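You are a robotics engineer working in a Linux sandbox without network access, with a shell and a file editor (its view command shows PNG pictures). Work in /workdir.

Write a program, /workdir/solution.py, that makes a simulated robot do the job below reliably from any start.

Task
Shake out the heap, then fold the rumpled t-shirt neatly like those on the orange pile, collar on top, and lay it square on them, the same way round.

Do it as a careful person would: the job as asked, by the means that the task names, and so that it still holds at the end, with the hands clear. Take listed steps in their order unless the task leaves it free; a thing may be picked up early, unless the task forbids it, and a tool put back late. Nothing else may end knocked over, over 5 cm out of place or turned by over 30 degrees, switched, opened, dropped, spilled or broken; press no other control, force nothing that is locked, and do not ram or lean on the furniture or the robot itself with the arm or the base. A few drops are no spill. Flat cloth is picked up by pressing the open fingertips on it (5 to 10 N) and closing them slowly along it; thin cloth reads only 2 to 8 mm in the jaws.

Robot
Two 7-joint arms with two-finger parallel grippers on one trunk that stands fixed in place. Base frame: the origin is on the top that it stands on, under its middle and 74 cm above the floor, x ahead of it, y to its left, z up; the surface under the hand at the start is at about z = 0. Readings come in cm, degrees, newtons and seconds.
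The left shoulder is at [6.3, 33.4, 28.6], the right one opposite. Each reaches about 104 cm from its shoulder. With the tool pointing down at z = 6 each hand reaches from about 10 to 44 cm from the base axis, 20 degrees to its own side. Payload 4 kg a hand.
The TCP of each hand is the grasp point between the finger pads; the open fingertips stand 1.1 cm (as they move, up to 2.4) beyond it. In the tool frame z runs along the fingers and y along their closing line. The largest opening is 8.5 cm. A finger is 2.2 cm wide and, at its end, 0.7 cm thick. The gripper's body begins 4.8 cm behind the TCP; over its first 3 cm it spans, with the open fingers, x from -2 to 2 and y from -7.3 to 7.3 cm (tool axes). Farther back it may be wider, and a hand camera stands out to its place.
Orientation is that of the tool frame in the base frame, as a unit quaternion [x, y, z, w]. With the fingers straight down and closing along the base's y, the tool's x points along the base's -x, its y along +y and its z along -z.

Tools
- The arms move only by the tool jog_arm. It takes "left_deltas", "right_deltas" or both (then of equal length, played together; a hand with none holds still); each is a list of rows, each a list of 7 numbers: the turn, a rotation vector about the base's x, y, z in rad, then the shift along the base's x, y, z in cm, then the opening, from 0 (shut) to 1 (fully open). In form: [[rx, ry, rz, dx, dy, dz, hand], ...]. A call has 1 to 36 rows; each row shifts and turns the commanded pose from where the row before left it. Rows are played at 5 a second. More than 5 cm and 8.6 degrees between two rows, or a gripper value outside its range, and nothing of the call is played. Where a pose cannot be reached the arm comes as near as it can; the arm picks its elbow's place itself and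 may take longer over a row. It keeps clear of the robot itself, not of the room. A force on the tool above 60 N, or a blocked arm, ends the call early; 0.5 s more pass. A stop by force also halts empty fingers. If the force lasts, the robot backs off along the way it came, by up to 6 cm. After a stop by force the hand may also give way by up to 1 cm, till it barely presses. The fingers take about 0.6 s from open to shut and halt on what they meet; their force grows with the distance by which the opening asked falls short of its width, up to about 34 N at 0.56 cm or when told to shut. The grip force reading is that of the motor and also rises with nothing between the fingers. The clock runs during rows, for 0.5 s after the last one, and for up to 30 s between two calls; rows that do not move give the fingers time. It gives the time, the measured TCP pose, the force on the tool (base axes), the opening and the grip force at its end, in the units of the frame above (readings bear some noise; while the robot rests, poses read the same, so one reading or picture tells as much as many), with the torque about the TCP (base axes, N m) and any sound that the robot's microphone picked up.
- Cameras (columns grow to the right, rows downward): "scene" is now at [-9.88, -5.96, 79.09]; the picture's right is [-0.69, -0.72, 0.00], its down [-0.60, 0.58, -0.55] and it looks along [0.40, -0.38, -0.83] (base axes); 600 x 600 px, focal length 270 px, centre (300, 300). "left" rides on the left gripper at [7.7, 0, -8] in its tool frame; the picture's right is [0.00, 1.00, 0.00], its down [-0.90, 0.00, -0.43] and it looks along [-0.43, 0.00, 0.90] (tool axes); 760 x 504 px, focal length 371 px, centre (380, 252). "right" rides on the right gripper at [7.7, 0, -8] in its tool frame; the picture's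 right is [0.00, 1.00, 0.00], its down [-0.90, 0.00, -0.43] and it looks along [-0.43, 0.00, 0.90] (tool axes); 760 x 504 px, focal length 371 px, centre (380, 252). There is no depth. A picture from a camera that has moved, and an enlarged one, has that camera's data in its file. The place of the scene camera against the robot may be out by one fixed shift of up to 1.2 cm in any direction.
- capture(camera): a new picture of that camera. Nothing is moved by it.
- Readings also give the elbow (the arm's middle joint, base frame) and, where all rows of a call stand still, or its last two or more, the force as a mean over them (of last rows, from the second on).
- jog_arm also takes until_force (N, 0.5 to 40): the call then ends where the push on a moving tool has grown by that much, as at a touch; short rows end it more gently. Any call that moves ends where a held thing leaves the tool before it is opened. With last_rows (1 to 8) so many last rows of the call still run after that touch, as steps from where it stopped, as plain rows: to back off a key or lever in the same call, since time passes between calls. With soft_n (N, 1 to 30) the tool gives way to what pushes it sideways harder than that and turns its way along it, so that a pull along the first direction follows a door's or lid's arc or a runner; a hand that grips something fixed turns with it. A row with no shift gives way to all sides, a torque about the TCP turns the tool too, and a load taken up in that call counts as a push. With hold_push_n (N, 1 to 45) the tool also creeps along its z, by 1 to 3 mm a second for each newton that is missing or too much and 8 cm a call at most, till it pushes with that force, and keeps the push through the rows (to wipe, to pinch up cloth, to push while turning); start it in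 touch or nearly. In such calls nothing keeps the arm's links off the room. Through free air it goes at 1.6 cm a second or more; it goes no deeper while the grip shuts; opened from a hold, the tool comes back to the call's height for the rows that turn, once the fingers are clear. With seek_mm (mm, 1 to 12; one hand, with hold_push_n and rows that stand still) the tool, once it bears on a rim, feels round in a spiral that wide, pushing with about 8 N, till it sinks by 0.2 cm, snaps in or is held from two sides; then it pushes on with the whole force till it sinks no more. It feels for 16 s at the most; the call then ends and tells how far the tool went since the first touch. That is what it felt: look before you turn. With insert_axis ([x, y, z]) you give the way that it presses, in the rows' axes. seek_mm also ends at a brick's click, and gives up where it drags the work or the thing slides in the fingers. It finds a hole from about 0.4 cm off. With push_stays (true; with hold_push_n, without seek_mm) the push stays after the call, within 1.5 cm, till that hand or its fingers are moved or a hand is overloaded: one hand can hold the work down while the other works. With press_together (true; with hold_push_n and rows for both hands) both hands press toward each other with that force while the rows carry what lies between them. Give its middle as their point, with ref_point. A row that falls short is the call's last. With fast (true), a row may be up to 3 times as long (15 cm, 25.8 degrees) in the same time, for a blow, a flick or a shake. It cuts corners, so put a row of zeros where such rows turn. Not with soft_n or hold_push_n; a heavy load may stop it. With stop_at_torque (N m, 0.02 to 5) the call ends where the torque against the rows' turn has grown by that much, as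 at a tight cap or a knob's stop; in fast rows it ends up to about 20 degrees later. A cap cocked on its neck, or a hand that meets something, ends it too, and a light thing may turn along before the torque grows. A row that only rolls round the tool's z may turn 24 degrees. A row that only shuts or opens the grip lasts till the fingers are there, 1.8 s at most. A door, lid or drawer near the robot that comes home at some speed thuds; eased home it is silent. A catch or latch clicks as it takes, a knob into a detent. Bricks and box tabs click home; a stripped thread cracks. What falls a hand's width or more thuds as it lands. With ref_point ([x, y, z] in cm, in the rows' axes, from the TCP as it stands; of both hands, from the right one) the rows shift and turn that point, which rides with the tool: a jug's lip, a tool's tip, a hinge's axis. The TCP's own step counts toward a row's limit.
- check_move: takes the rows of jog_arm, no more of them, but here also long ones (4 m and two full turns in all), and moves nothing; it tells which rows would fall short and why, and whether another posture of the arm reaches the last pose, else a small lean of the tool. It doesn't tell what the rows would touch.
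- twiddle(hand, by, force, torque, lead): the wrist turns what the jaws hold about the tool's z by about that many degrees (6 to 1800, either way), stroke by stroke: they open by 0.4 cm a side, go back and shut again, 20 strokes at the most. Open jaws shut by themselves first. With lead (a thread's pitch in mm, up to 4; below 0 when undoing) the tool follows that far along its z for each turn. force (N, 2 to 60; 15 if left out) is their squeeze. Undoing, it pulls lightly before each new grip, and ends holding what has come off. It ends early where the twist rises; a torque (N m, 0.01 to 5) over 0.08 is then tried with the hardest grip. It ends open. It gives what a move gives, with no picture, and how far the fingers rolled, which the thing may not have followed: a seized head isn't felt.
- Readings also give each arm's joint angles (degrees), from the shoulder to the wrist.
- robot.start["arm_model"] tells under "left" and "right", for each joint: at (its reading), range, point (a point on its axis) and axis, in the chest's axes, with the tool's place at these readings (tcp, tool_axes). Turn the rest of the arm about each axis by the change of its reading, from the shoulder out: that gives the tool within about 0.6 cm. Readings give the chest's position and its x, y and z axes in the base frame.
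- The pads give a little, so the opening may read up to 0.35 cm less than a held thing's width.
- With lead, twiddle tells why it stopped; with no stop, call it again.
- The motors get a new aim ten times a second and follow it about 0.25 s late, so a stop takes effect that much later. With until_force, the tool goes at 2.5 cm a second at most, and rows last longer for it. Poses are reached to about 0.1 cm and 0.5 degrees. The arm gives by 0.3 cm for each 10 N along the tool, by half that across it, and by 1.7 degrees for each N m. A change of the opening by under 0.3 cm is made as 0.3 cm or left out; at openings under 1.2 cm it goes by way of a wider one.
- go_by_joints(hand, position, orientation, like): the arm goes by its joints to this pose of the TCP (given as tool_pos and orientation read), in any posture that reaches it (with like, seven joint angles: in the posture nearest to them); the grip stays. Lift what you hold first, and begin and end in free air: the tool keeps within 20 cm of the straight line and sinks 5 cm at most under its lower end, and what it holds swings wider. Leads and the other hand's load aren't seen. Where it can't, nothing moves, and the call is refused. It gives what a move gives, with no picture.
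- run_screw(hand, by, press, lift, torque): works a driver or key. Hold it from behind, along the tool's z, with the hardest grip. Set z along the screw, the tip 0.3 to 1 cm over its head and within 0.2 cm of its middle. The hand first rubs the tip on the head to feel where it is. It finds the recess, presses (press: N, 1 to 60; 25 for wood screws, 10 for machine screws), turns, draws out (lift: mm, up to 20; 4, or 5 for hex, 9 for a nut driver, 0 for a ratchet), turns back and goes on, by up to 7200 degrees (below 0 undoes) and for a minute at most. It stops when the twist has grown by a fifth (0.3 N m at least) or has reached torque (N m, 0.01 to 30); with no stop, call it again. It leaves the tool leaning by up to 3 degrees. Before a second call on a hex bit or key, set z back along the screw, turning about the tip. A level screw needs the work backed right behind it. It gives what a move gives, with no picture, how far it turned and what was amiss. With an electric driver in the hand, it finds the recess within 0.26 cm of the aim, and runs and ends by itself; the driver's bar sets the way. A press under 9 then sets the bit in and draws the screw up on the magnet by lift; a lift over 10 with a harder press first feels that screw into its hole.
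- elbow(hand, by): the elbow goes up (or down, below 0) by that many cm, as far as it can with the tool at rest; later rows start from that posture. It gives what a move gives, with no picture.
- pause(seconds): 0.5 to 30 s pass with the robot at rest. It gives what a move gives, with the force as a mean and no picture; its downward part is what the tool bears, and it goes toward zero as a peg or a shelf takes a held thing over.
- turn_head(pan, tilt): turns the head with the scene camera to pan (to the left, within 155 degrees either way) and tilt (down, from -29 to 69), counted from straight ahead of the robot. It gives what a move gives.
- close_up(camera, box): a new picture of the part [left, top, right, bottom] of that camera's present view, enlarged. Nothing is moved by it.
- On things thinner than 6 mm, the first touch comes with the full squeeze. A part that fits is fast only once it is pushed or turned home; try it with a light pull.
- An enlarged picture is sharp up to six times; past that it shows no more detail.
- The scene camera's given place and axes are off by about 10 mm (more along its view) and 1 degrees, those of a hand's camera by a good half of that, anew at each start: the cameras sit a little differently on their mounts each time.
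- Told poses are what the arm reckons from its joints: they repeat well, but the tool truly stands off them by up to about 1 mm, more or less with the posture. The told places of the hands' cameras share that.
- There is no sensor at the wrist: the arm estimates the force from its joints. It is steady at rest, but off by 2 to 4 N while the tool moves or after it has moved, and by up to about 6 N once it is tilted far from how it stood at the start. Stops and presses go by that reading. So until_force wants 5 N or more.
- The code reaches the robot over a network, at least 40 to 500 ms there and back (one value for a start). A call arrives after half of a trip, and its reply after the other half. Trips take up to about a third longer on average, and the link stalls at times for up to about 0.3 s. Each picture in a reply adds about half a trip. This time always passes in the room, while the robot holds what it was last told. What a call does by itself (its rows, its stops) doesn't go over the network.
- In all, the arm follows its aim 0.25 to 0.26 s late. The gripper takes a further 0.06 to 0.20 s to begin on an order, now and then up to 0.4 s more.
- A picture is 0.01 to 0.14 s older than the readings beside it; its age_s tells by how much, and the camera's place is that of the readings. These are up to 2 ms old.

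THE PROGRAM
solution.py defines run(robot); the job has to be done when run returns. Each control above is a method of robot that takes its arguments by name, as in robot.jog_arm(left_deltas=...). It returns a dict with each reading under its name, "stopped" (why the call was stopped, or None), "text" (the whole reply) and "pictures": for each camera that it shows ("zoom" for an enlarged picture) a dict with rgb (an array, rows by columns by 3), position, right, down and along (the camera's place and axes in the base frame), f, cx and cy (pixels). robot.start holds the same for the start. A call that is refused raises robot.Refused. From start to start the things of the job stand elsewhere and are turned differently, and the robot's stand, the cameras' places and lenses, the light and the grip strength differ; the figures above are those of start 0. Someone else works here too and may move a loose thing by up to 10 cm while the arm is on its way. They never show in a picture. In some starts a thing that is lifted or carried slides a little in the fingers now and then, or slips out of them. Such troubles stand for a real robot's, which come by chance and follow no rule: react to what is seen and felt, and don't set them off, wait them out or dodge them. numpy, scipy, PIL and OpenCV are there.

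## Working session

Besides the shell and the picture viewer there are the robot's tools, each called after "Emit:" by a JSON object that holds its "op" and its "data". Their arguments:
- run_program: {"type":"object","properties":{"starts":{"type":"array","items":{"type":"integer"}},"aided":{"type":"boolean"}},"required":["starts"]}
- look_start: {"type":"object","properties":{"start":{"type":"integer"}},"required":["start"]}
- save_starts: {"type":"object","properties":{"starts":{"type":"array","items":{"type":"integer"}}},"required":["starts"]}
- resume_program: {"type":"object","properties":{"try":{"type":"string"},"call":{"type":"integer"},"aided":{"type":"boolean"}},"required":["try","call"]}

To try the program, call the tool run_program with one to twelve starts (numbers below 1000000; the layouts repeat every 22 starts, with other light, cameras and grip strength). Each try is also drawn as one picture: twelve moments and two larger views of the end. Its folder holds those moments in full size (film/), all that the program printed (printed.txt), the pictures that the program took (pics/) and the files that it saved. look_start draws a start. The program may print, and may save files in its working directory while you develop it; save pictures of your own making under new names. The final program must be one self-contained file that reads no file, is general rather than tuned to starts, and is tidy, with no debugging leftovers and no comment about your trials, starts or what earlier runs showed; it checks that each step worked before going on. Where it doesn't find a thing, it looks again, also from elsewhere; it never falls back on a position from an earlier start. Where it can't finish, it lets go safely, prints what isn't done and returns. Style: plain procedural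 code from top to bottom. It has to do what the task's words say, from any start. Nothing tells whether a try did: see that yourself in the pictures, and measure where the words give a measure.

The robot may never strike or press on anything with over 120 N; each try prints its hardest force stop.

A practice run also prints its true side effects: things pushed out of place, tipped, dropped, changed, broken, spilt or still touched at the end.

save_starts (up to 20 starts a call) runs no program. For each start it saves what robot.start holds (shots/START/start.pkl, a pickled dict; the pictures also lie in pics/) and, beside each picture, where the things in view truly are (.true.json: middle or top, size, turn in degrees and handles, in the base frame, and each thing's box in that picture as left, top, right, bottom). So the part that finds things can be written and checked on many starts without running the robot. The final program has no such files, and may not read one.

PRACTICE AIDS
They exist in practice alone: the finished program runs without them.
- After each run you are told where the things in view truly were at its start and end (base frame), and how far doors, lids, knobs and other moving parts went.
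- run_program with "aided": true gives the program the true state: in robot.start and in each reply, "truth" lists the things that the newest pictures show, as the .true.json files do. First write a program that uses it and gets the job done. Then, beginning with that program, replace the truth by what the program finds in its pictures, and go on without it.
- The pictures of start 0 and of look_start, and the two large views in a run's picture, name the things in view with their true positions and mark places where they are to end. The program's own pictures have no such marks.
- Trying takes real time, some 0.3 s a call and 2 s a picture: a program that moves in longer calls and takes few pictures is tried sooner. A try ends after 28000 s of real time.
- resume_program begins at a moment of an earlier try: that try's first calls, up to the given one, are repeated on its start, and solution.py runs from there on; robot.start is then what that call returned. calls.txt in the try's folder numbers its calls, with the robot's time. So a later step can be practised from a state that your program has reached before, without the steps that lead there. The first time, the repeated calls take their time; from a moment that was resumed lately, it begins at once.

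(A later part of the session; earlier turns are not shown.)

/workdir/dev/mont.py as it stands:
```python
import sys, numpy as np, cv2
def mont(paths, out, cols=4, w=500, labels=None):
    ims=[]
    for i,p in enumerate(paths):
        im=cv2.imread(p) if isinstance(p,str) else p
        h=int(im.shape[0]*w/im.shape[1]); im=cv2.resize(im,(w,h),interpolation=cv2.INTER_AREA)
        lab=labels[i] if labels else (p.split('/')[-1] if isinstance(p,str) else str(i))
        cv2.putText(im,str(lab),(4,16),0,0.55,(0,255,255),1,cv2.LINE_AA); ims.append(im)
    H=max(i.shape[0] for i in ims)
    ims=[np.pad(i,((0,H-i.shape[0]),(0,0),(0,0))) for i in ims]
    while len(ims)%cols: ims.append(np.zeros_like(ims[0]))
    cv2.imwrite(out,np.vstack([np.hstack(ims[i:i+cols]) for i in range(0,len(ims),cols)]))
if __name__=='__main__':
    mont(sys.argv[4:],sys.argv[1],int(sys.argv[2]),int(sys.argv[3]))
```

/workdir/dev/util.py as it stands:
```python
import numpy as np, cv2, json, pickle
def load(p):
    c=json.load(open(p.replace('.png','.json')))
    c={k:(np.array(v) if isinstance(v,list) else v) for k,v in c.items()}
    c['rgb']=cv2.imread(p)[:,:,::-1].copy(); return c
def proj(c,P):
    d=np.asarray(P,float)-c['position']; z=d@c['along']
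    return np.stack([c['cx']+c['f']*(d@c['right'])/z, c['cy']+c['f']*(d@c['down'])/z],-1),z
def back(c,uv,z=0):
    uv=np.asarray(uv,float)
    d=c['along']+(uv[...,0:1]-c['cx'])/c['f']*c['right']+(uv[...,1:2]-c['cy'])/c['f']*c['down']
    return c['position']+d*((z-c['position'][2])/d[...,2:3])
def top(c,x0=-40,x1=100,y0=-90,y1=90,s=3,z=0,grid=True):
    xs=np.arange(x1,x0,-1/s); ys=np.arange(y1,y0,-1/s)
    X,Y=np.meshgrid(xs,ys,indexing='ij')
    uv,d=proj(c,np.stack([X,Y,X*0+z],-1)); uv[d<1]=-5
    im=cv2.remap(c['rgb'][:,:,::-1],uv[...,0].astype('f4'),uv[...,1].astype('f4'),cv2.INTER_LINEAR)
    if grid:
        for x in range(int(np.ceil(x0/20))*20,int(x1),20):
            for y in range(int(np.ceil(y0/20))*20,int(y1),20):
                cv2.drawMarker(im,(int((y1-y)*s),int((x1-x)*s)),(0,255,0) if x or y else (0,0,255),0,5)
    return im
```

View /workdir/view/a.png

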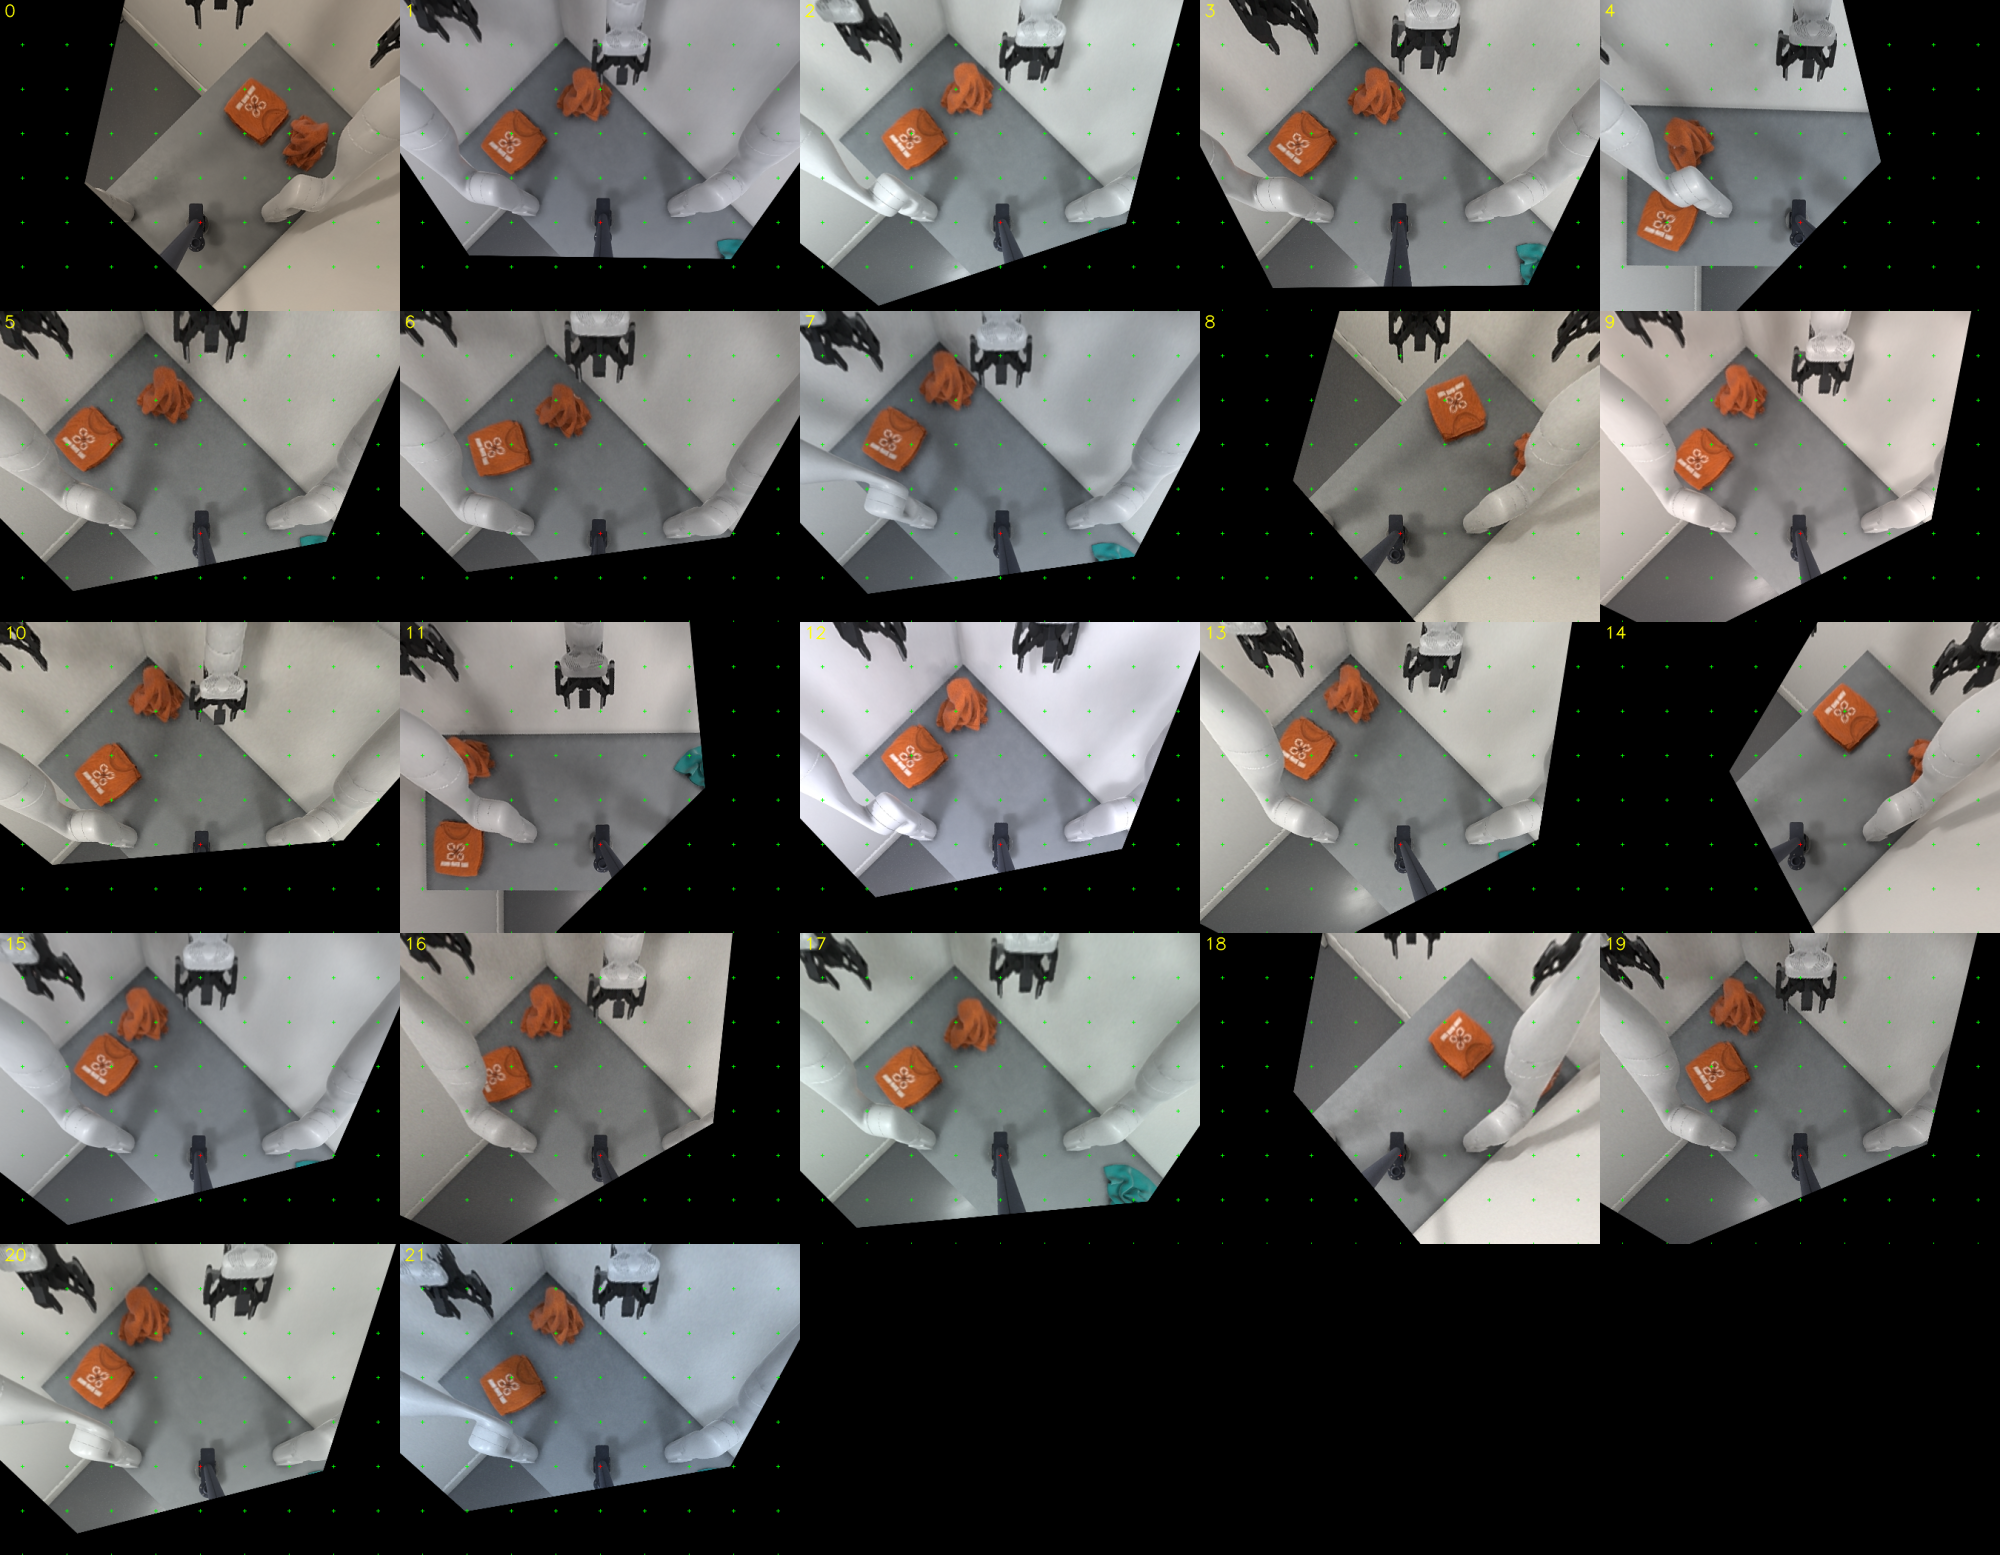

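```bash
cd /workdir; cat > solution.py <<'E'
import numpy as np, time, os, sys
from scipy.spatial.transform import Rotation as R
def run(robot):
    print(os.getcwd(), os.listdir('.'), os.path.exists('/workdir/dev/util.py'), os.cpu_count(), sys.version)
    print([a for a in dir(robot) if not a.startswith('_')])
    s=robot.start
    print(s['truth'])
    def mv(hand,p,g,n=None,**k):
        nonlocal s
        d=np.array(p)-s[hand+'_tool_pos']; n=n or int(np.ceil(np.linalg.norm(d)/4+0.01))
        t=time.time()
        s=robot.jog_arm(**{hand+'_deltas':[[0,0,0,*(d/n),g]]*n},**k)
        print('wall',time.time()-t,list(s['pictures']),s['text'],s.get('truth'))
    mv('left',[33,39,22],1)
    t=time.time(); r=robot.capture(camera='left'); print(time.time()-t, r['text'], list(r))
    t=time.time(); r=robot.close_up(camera='scene',box=[110,300,240,430]); print(time.time()-t, r['text'], {k:(v if k!='rgb' else v.shape) for k,v in r['pictures']['zoom'].items()})
    mv('left',[35,45,35],1)
    mv('right',[52,8,25],1)
    robot.capture(camera='right')
    mv('right',[52,8,6],1)
    mv('right',[52,8,6],0,5)
    mv('right',[40,0,65],0)
    robot.pause(seconds=1)
    r=robot.capture(camera='scene'); print(r['truth'])
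    r=robot.capture(camera='right')
    r=robot.capture(camera='left')
E
```

```text
(no output)
```

Emit:
{"op": "run_program", "data": {"starts": [1], "aided": true}}

```text
start 1: the program ran to its end; ended at 16 s after 13 calls; force stops 0; side effects: club tee is still touched; picture: runs/004_start1/film.png
truly, at the start (base frame, cm): orange club t-shirt middle [52.2, 8.1, 3.5], its own corners (two of the hem, then the upper outer ends) [[46.7, 14.0, 0.2], [53.4, 10.0, 0.1], [46.4, -0.1, 0.1], [53.0, 17.5, 0.3]], the middle of its top edge [55.1, -2.1, 0.2], 17% lying open; folded orange t-shirt middle [32.7, 38.8, 3.1], turned -131.0 degrees; folded orange t-shirt middle [34.1, 38.5, 1.0], turned -133.0 degrees
truly, at the end (base frame, cm): orange club t-shirt middle [43.7, 3.1, 39.3], its own corners (two of the hem, then the upper outer ends) [[38.6, 4.9, 31.1], [44.4, 4.6, 38.2], [45.8, -0.6, 29.2], [40.2, 7.6, 24.0]], the middle of its top edge [49.6, -4.0, 31.9], 13% lying open; folded orange t-shirt middle [32.7, 38.8, 3.1], turned -131.0 degrees; folded orange t-shirt middle [34.1, 38.5, 1.0], turned -133.0 degrees
0.1], [53.0, 17.5, 0.3]], 'lies_open': 0.17, 'neck': [55.4, -1.6, 0.5]}, {'name': 'folded orange t-shirt', 'centre': [32.7, 38.8, 3.1], 'size': [21.5, 24.4, 2.1], 'yaw': -131.0, 'tilt': 0, 'foot_top_z': [2.1, 4.1]}, {'name': 'folded orange t-shirt', 'centre': [34.1, 38.5, 1.0], 'size': [21.5, 24.4, 2.1], 'yaw': -133.0, 'tilt': 0, 'foot_top_z': [-0.2, 2.2]}]
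wall 43.18723750114441 [] time: 13.4
left_tool_pos: [35.07, 45.06, 35.0]
left_orientation: [0.001, 1.0, 0.0, 0.001]
left_force: [-0.8, -0.1, -1.2]
left_moment: [-0.02, -0.13, -0.12]
left_width: 8.53
left_grip_force: 0.1
left_joint angles: [6.3, -0.4, 29.1, 98.9, 0.2, 81.3, -157.1]
left_elbow: [6.1, 33.6, 70.72]
right_tool_pos: [43.54, 2.36, 47.2]
right_orientation: [0.002, 1.0, 0.002, 0.001]
right_force: [-0.7, 0.6, -0.7]
right_moment: [-0.11, -0.11, -0.04]
right_width: 1.36
right_grip_force: 24.1
right_joint angles: [42.9, 34.3, -0.7, 27.6, 0.4, 117.9, 136.5]
right_elbow: [23.7, -17.32, 63.29]
right hand out of reach, approached as far as the arm can: row 12 (row 12: joint 6 at its end (1 is at the shoulder); short by 3.2 cm and 0.0 degrees)
right joints allow a turn about the tool's z of: [320.0, -40.0]
chest position: [0.01, -0.0, 28.57]
chest axes: [[1.0, 0.0, 0.0], [0.0, 1.0, 0.0], [0.0, 0.0, 1.0]]
head pan, tilt: [-0.8, 49.6] [{'name': 'orange club t-shirt', 'centre': [43.6, 3.2, 39.3], 'corners': [[36.8, 9.6, 37.9], [34.7, -1.5, 34.6], [49.2, -4.1, 32.1], [52.6, 8.7, 29.0]], 'top_z': 51.3, 'own_corners': [[38.6, 4.9, 31.2], [44.3, 4.7, 38.3], [45.9, -0.5, 29.2], [40.0, 8.0, 24.2]], 'lies_open': 0.13, 'neck': [49.8, -3.7, 31.9]}, {'name': 'folded orange t-shirt', 'centre': [32.7, 38.8, 3.1], 'size': [21.5, 24.4, 2.1], 'yaw': -131.0, 'tilt': 0, 'foot_top_z': [2.1, 4.1]}, {'name': 'folded orange t-shirt', 'centre': [34.1, 38.5, 1.0], 'size': [21.5, 24.4, 2.1], 'yaw': -133.0, 'tilt': 0, 'foot_top_z': [-0.2, 2.2]}]
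[{'name': 'orange club t-shirt', 'centre': [43.7, 3.1, 39.3], 'corners': [[36.9, 9.6, 37.8], [34.8, -1.4, 34.5], [49.0, -4.4, 32.2], [52.8, 8.2, 28.8]], 'top_z': 51.2, 'own_corners': [[38.6, 4.9, 31.1], [44.4, 4.6, 38.2], [45.8, -0.6, 29.2], [40.2, 7.7, 24.0]], 'lies_open': 0.13, 'neck': [49.6, -3.9, 31.9]}, {'name': 'folded orange t-shirt', 'centre': [32.7, 38.8, 3.1], 'size': [21.5, 24.4, 2.1], 'yaw': -131.0, 'tilt': 0, 'foot_top_z': [2.1, 4.1]}, {'name': 'folded orange t-shirt', 'centre': [34.1, 38.5, 1.0], 'size': [21.5, 24.4, 2.1], 'yaw': -133.0, 'tilt': 0, 'foot_top_z': [-0.2, 2.2]}]
```

```bash
cd /workdir; ls -R runs/004_start1; cat runs/004_start1/calls.txt; cut -c1-400 runs/004_start1/printed.txt | grep -v -E "moment|elbow|chest|orientation" | head -90
```

```text
runs/004_start1:
calls.txt
film
film.png
pics
printed.txt
solution.py

runs/004_start1/film:
00_0s.png
01_0s.png
02_5s.png
03_5s.png
04_5s.png
05_10s.png
06_10s.png
07_15s.png
08_15s.png
09_15s.png
10_16s.png
11_16s.png

runs/004_start1/pics:
000_left.json
000_left.png
000_right.json
000_right.png
000_scene.json
000_scene.png
002_left.json
002_left.png
003_zoom.json
003_zoom.png
007_right.json
007_right.png
013_scene.json
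013_scene.png
014_right.json
014_right.png
015_left.json
015_left.png
1 1.6 s jog_arm
2 1.8 s capture
3 2.0 s close_up
4 3.5 s jog_arm
5 5.2 s jog_arm
6 5.3 s capture
7 7.0 s jog_arm
8 10.3 s jog_arm
9 13.4 s jog_arm
10 15.1 s pause
11 15.2 s capture
12 15.4 s capture
13 15.7 s capture
/workdir/runs/004_start1 ['.link', 'solution.py', 'printed.txt', 'pics'] True 2 3.13.15 (main, Aug  5 2026, 12:25:43) [GCC 15.3.0]
['Refused', 'start']
[{'name': 'orange club t-shirt', 'centre': [52.2, 8.1, 3.5], 'corners': [[49.2, 20.5, 0.4], [43.2, 2.8, 0.6], [55.1, -3.6, 0.7], [60.9, 11.5, 1.0]], 'top_z': 12.8, 'own_corners': [[46.7, 14.0, 0.2], [53.4, 10.0, 0.1], [46.4, -0.1, 0.1], [53.0, 17.5, 0.3]], 'lies_open': 0.17, 'neck': [55.1, -2.1, 0.2]}, {'name': 'folded orange t-shirt', 'centre': [32.7, 38.8, 3.1], 'size': [21.5, 24.4, 2.1], 'yaw':
wall 1.9265291690826416 [] time: 1.6
left_tool_pos: [32.96, 38.97, 21.99]
left_force: [-0.4, -0.6, -0.7]
left_width: 8.53
left_grip_force: 0.0
left_joint angles: [11.3, 1.5, 24.9, 122.9, -0.8, 55.5, -165.8]
right_tool_pos: [37.37, -4.06, 28.31]
right_force: [0.1, 0.3, 0.1]
right_width: 8.53
right_grip_force: 0.2
right_joint angles: [37.5, 17.9, -6.8, 89.7, 2.2, 72.6, 135.4]
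left joints allow a turn about the tool's z of: [340.0, -10.0]
head pan, tilt: [-0.8, 49.6] [{'name': 'orange club t-shirt', 'centre': [52.2, 8.1, 3.5], 'corners': [[49.2, 20.5, 0.4], [43.2, 2.8, 0.6], [55.1, -3.6, 0.7], [60.9, 11.5, 1.0]], 'top_z': 12.8, 'own_corners': [[46.7, 14.0, 0.2], [53.4, 10.0, 0.1], [46.4, -0.1, 0.1], [53.0, 17.5, 0.3]], 'lies_open': 0.17, 'neck': [55.1, -2.1, 0.2]}, {'name': 'folded orange t-shirt', 'centre': [32.7, 38.8, 3.1], 'siz
1.086366891860962 taken ['stopped', 'text', 'taken', 'truth', 'pictures']
0.9540550708770752 4.62 times; it has an f, cx and cy of its own {'position': array([-6.51, -0.12, 80.18]), 'right': array([-0.0133, -0.9999,  0.    ]), 'down': array([-0.7619,  0.0101, -0.6476]), 'along': array([ 0.6476, -0.0086, -0.762 ]), 'f': 1296.5, 'cx': 876.9, 'cy': 0.0, 'age_s': 0.023, 'rgb': (600, 600, 3)}
wall 1.6181626319885254 [] time: 3.5
left_tool_pos: [35.05, 45.05, 35.04]
left_force: [-0.9, -0.1, -1.4]
left_width: 8.53
left_grip_force: 0.0
left_joint angles: [6.2, -0.4, 29.1, 98.9, 0.1, 81.3, -157.0]
right_tool_pos: [37.38, -4.06, 28.31]
right_force: [0.1, 0.3, 0.1]
right_width: 8.53
right_grip_force: 0.0
right_joint angles: [37.5, 17.9, -6.8, 89.6, 2.2, 72.6, 135.3]
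left joints allow a turn about the tool's z of: [330.0, -10.0]
head pan, tilt: [-0.8, 49.6] [{'name': 'orange club t-shirt', 'centre': [52.2, 8.1, 3.5], 'corners': [[49.2, 20.5, 0.4], [43.2, 2.8, 0.6], [55.1, -3.6, 0.7], [60.9, 11.5, 1.0]], 'top_z': 12.8, 'own_corners': [[46.7, 14.0, 0.2], [53.4, 10.0, 0.1], [46.4, -0.1, 0.1], [53.0, 17.5, 0.3]], 'lies_open': 0.17, 'neck': [55.1, -2.1, 0.2]}, {'name': 'folded orange t-shirt', 'centre': [32.7, 38.8, 3.1], 'siz
wall 1.8713164329528809 [] time: 5.2
left_tool_pos: [35.07, 45.05, 35.02]
left_force: [-0.9, -0.2, -1.2]
left_width: 8.53
left_grip_force: 0.1
left_joint angles: [6.3, -0.4, 29.1, 98.9, 0.2, 81.3, -157.2]
right_tool_pos: [52.06, 8.02, 24.96]
right_force: [-0.4, 0.6, 0.5]
right_width: 8.53
right_grip_force: 0.1
right_joint angles: [39.3, 46.6, -6.3, 46.7, 4.6, 87.2, 136.1]
right joints allow a turn about the tool's z of: [340.0, -40.0]
head pan, tilt: [-0.8, 49.6] [{'name': 'orange club t-shirt', 'centre': [52.2, 8.1, 3.5], 'corners': [[49.2, 20.5, 0.4], [43.2, 2.8, 0.6], [55.1, -3.6, 0.7], [60.9, 11.5, 1.0]], 'top_z': 12.8, 'own_corners': [[46.7, 14.0, 0.2], [53.4, 10.0, 0.1], [46.4, -0.1, 0.1], [53.0, 17.5, 0.3]], 'lies_open': 0.17, 'neck': [55.1, -2.1, 0.2]}, {'name': 'folded orange t-shirt', 'centre': [32.7, 38.8, 3.1], 'siz
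wall 7.632589340209961 [] time: 7.0
left_tool_pos: [35.07, 45.05, 35.01]
left_force: [-0.9, -0.1, -1.2]
left_width: 8.53
left_grip_force: 0.1
left_joint angles: [6.3, -0.4, 29.1, 98.9, 0.2, 81.3, -157.1]
right_tool_pos: [51.96, 7.99, 6.15]
right_force: [-0.1, 0.1, 0.3]
right_width: 8.53
right_grip_force: 0.4
right_joint angles: [39.0, 55.1, -5.6, 65.1, 5.4, 60.1, 135.0]
right joints allow a turn about the tool's z of: [350.0, -60.0]
head pan, tilt: [-0.8, 49.6] [{'name': 'orange club t-shirt', 'centre': [52.1, 7.9, 3.0], 'corners': [[49.3, 20.6, 0.4], [45.2, -0.7, 0.3], [55.2, -3.5, 0.8], [60.0, 13.0, 1.2]], 'top_z': 10.3, 'own_corners': [[46.7, 14.0, 0.2], [53.4, 10.1, 0.1], [46.4, -0.1, 0.1], [53.0, 17.5, 0.3]], 'lies_open': 0.18, 'neck': [55.1, -2.1, 0.2]}, {'name': 'folded orange t-shirt', 'centre': [32.7, 38.8, 3.1], 'si
wall 54.82541346549988 [] time: 10.3
left_tool_pos: [35.07, 45.05, 35.01]
left_force: [-0.9, -0.1, -1.2]
left_width: 8.53
left_grip_force: 0.1
left_joint angles: [6.3, -0.4, 29.1, 98.9, 0.2, 81.3, -157.1]
right_tool_pos: [51.98, 7.96, 5.97]
right_force: [-0.9, -0.2, 1.2]
right_width: 1.4
right_grip_force: 25.1
right_joint angles: [38.9, 55.1, -5.7, 65.5, 5.4, 59.5, 134.8]
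right joints allow a turn about the tool's z of: [350.0, -60.0]
head pan, tilt: [-0.8, 49.6] [{'name': 'orange club t-shirt', 'centre': [52.1, 8.6, 2.6], 'corners': [[49.2, 20.6, 0.4], [43.0, 3.2, 0.5], [54.6, -2.8, 1.5], [61.0, 11.6, 1.0]], 'top_z': 10.1, 'own_corners': [[46.7, 14.2, 0.2], [53.4, 10.1, 0.1], [46.8, 0.8, 0.1], [53.0, 17.5, 0.3]], 'lies_open': 0.17, 'neck': [55.4, -1.6, 0.5]}, {'name': 'folded orange t-shirt', 'centre': [32.7, 38.8, 3.1], 'size
wall 43.18723750114441 [] time: 13.4
left_tool_pos: [35.07, 45.06, 35.0]
left_force: [-0.8, -0.1, -1.2]
left_width: 8.53
left_grip_force: 0.1
left_joint angles: [6.3, -0.4, 29.1, 98.9, 0.2, 81.3, -157.1]
right_tool_pos: [43.54, 2.36, 47.2]
right_force: [-0.7, 0.6, -0.7]
right_width: 1.36
right_grip_force: 24.1
right_joint angles: [42.9, 34.3, -0.7, 27.6, 0.4, 117.9, 136.5]
right hand out of reach, approached as far as the arm can: row 12 (row 12: joint 6 at its end (1 is at the shoulder); short by 3.2 cm and 0.0 degrees)
right joints allow a turn about the tool's z of: [320.0, -40.0]
head pan, tilt: [-0.8, 49.6] [{'name': 'orange club t-shirt', 'centre': [43.6, 3.2, 39.3], 'corners': [[36.8, 9.6, 37.9], [34.7, -1.5, 34.6], [49.2, -4.1, 32.1], [52.6, 8.7, 29.0]], 'top_z': 51.3, 'own_corners': [[38.6, 4.9, 31.2], [44.3, 4.7, 38.3], [45.9, -0.5, 29.2], [40.0, 8.0, 24.2]], 'lies_open': 0.13, 'neck': [49.8, -3.7, 31.9]}, {'name': 'folded orange t-shirt', 'centre': [32.7, 38.8, 3.1]
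[{'name': 'orange club t-shirt', 'centre': [43.7, 3.1, 39.3], 'corners': [[36.9, 9.6, 37.8], [34.8, -1.4, 34.5], [49.0, -4.4, 32.2], [52.8, 8.2, 28.8]], 'top_z': 51.2, 'own_corners': [[38.6, 4.9, 31.1], [44.4, 4.6, 38.2], [45.8, -0.6, 29.2], [40.2, 7.7, 24.0]], 'lies_open': 0.13, 'neck': [49.6, -3.9, 31.9]}, {'name': 'folded orange t-shirt', 'centre': [32.7, 38.8, 3.1], 'size': [21.5, 24.4, 2.1], 
```

View /workdir/runs/004_start1/film.png

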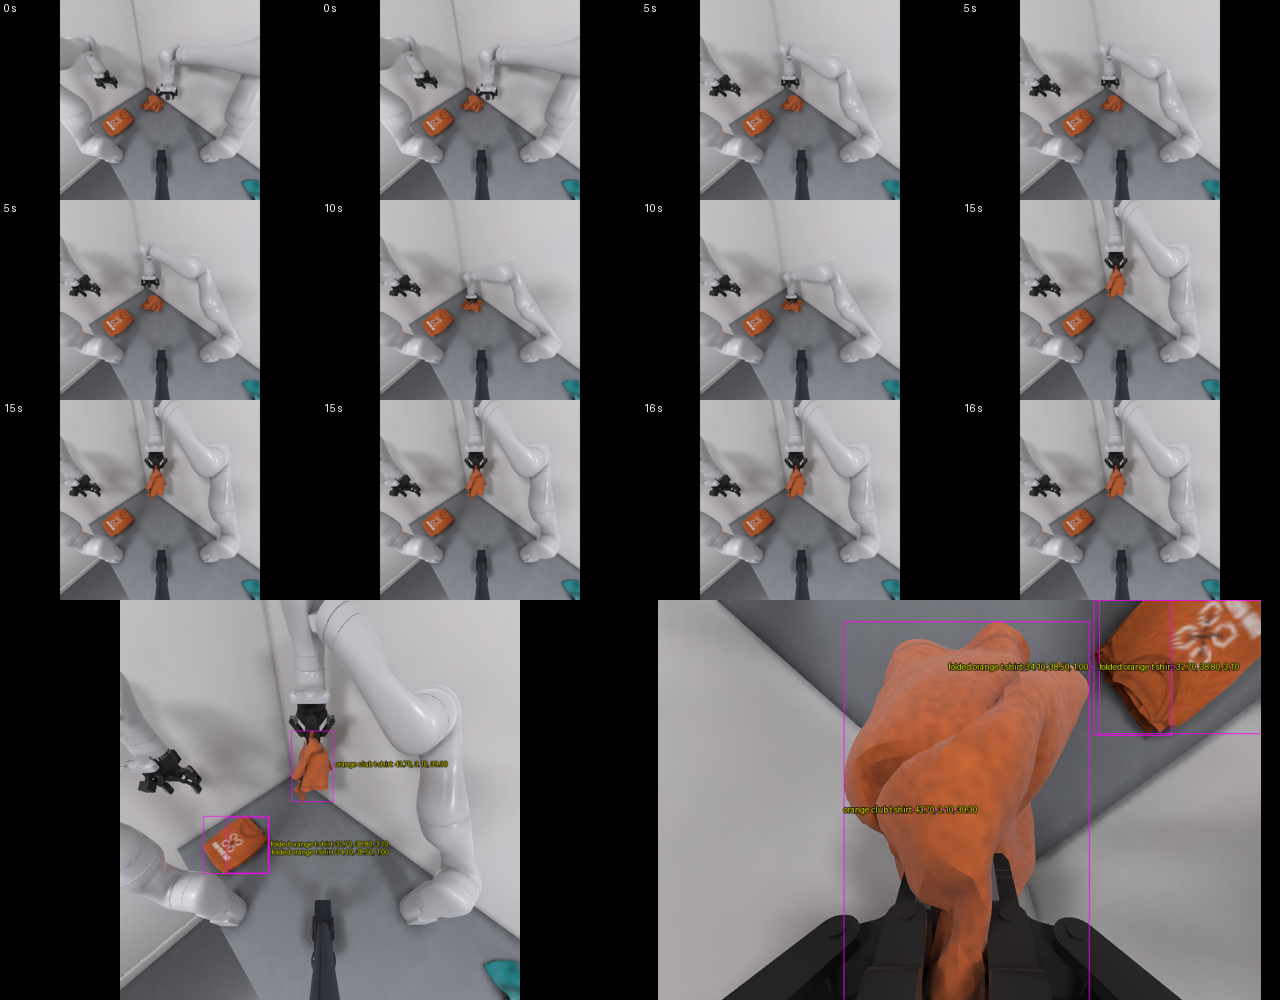

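```bash
cd /workdir; P=runs/004_start1/pics; python3 dev/mont.py view/a.png 2 760 $P/002_left.png $P/007_right.png $P/003_zoom.png $P/013_scene.png
```

```text
(no output)
```

View /workdir/view/a.png

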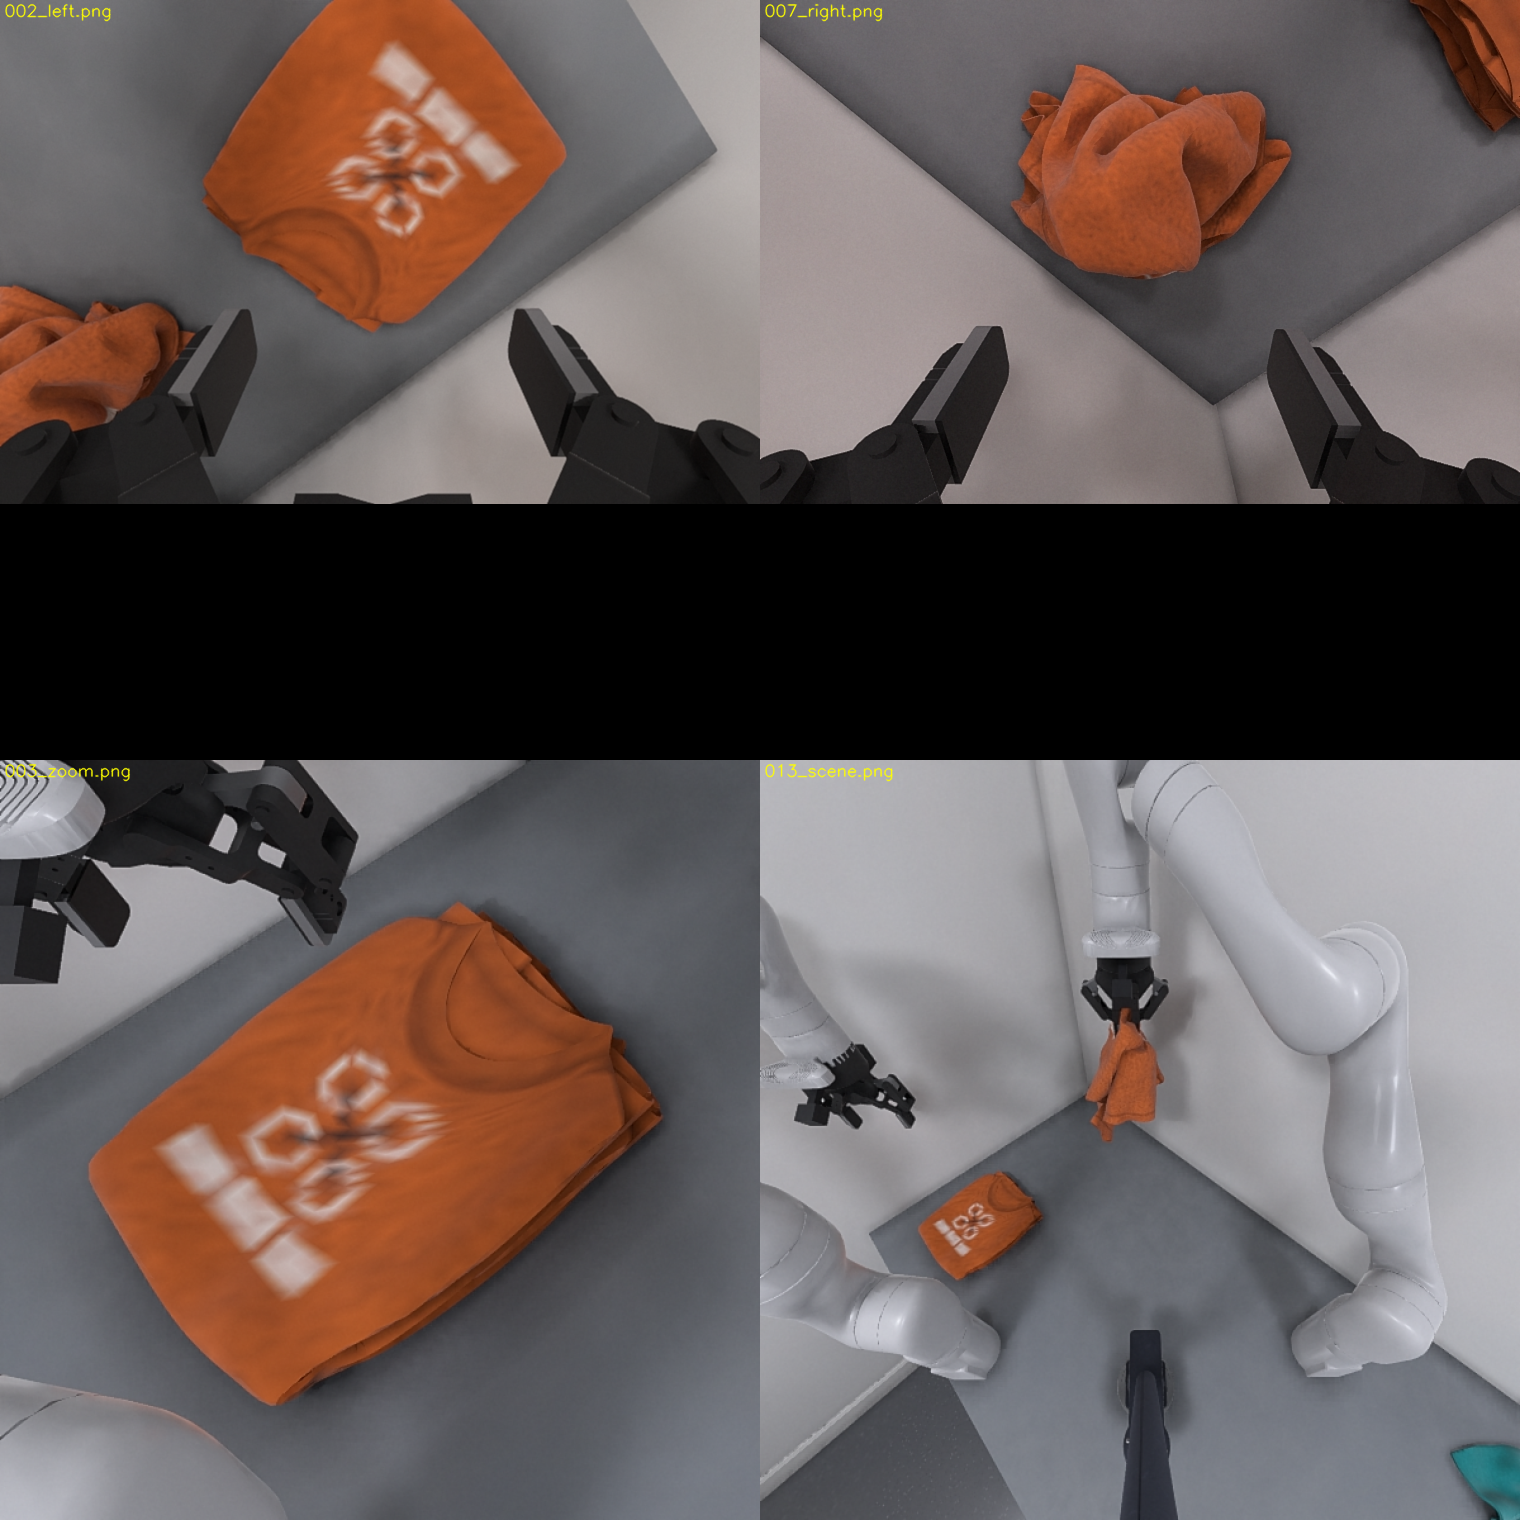

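```bash
cd /workdir; cat > dev/lib0.py <<'E'
import numpy as np, time, os, sys, json
from scipy.spatial.transform import Rotation as Rot
np.set_printoptions(precision=1,suppress=True,linewidth=200)
class S: pass
st=S()
def init(robot):
    st.robot=robot; st.r=robot.start; st.t0=time.time()
    st.grip={h:(1.0 if st.r.get(h+'_width',8)>8 else 0.0 if st.r[h+'_width']<2 else st.r[h+'_width']/8.5) for h in('left','right')}
    st.truth=st.r.get('truth'); print('begin',time.strftime('%H:%M:%S'))
def shirt():
    for t in st.truth or []:
        if 'club' in t['name']: st.shirt=t
    return getattr(st,'shirt',None)
def pos(h): return np.array(st.r[h+'_tool_pos'])
def rot(h): return Rot.from_quat(st.r[h+'_orientation'])
def down(yaw=0,tilt=0,tdir=0):
    # yaw about z; then the fingers lean by tilt towards heading tdir
    a=np.radians(tdir); ax=np.array([np.sin(a),-np.cos(a),0])
    return Rot.from_rotvec(ax*np.radians(tilt))*Rot.from_euler('z',yaw,degrees=True)*Rot.from_quat([0,1,0,0])
def call(name,**k):
    t=time.time(); r=getattr(st.robot,name)(**k)
    if r.get('truth'): st.truth=r['truth']
    if 'left_tool_pos' in r:
        st.r=r; s=shirt()
        extra=[l for l in r['text'].split('\n') if not l.startswith(('left_','right_','chest','head','time','left joints','right joints'))]
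        print(f"[{name} t={r['time']} wall={time.time()-t:.0f}/{time.time()-st.t0:.0f}] L{pos('left')} w{r['left_width']} F{r['left_force']} R{pos('right')} w{r['right_width']} F{r['right_force']}",r['stopped'],extra)
        if s: print('      own',s['own_corners'],'neck',s['neck'],'open',s['lies_open'],'top',s['top_z'],flush=True)
    else: print(f'[{name} {k} wall={time.time()-t:.0f}]',flush=True)
    return r
def go(*segs,step=4.8,**k):
    """each seg: dict(left=(p,R,g), right=(p,R,g), n=rows); None keeps"""
    cur={h:[pos(h),rot(h),st.grip[h]] for h in('left','right')}
    rows={'left':[],'right':[]}; used=set(); amax=(25 if k.get('fast') else 8.4)
    for s in segs:
        n=s.get('n',1); d={}
        for h in rows:
            p,R,g=(list(s.get(h,()))+[None]*3)[:3]
            if h in s: used.add(h)
            p=cur[h][0] if p is None else np.array(p,float); R=cur[h][1] if R is None else R; g=cur[h][2] if g is None else g
            d[h]=(p-cur[h][0],(R*cur[h][1].inv()).as_rotvec(),cur[h][2],g); cur[h]=[p,R,g]
            n=max(n,int(np.ceil(np.linalg.norm(d[h][0])/s.get('step',step))),int(np.ceil(np.degrees(np.linalg.norm(d[h][1]))/amax)))
        for h in rows:
            for i in range(n):
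                g=d[h][2]+(d[h][3]-d[h][2])*(i+1)/n if s.get('ramp') else d[h][3]
                rows[h].append([*(d[h][1]/n),*(d[h][0]/n),float(np.clip(g,0,1))])
    for h in used: st.grip[h]=cur[h][2]
    for i in range(0,len(rows['left']),36):
        r=call('jog_arm',**{h+'_deltas':rows[h][i:i+36] for h in used},**k)
        if r['stopped']: break
    return r
def cap(c): return call('capture',camera=c)['pictures'][c]
def zoom(c,box): return call('close_up',camera=c,box=[int(b) for b in box])['pictures']['zoom']
def head(p,t): return call('turn_head',pan=p,tilt=t)
E
cat > solution.py <<'E'
import sys; sys.path.insert(0,'/workdir/dev')
from lib0 import *
def run(robot):
    init(robot)
    c=np.array(shirt()['centre']); h='left' if c[1]>0 else 'right'
    p0,t0=st.r['head pan, tilt']
    for p in (-130,130):
        r=head(p,55); print(list(r['pictures']))
        if 'scene' not in r['pictures']: cap('scene')
    head(p0,t0)
    go({h:([c[0],c[1],27],None,0.5)}); cap(h)
    go({h:([c[0],c[1],9],None,0.5)},{h:(None,None,0)},{h:([c[0],c[1],40],None,0)})
    call('pause',seconds=1); call('pause',seconds=1); call('pause',seconds=1)
    cap('scene')
E
```

```text
(no output)
```

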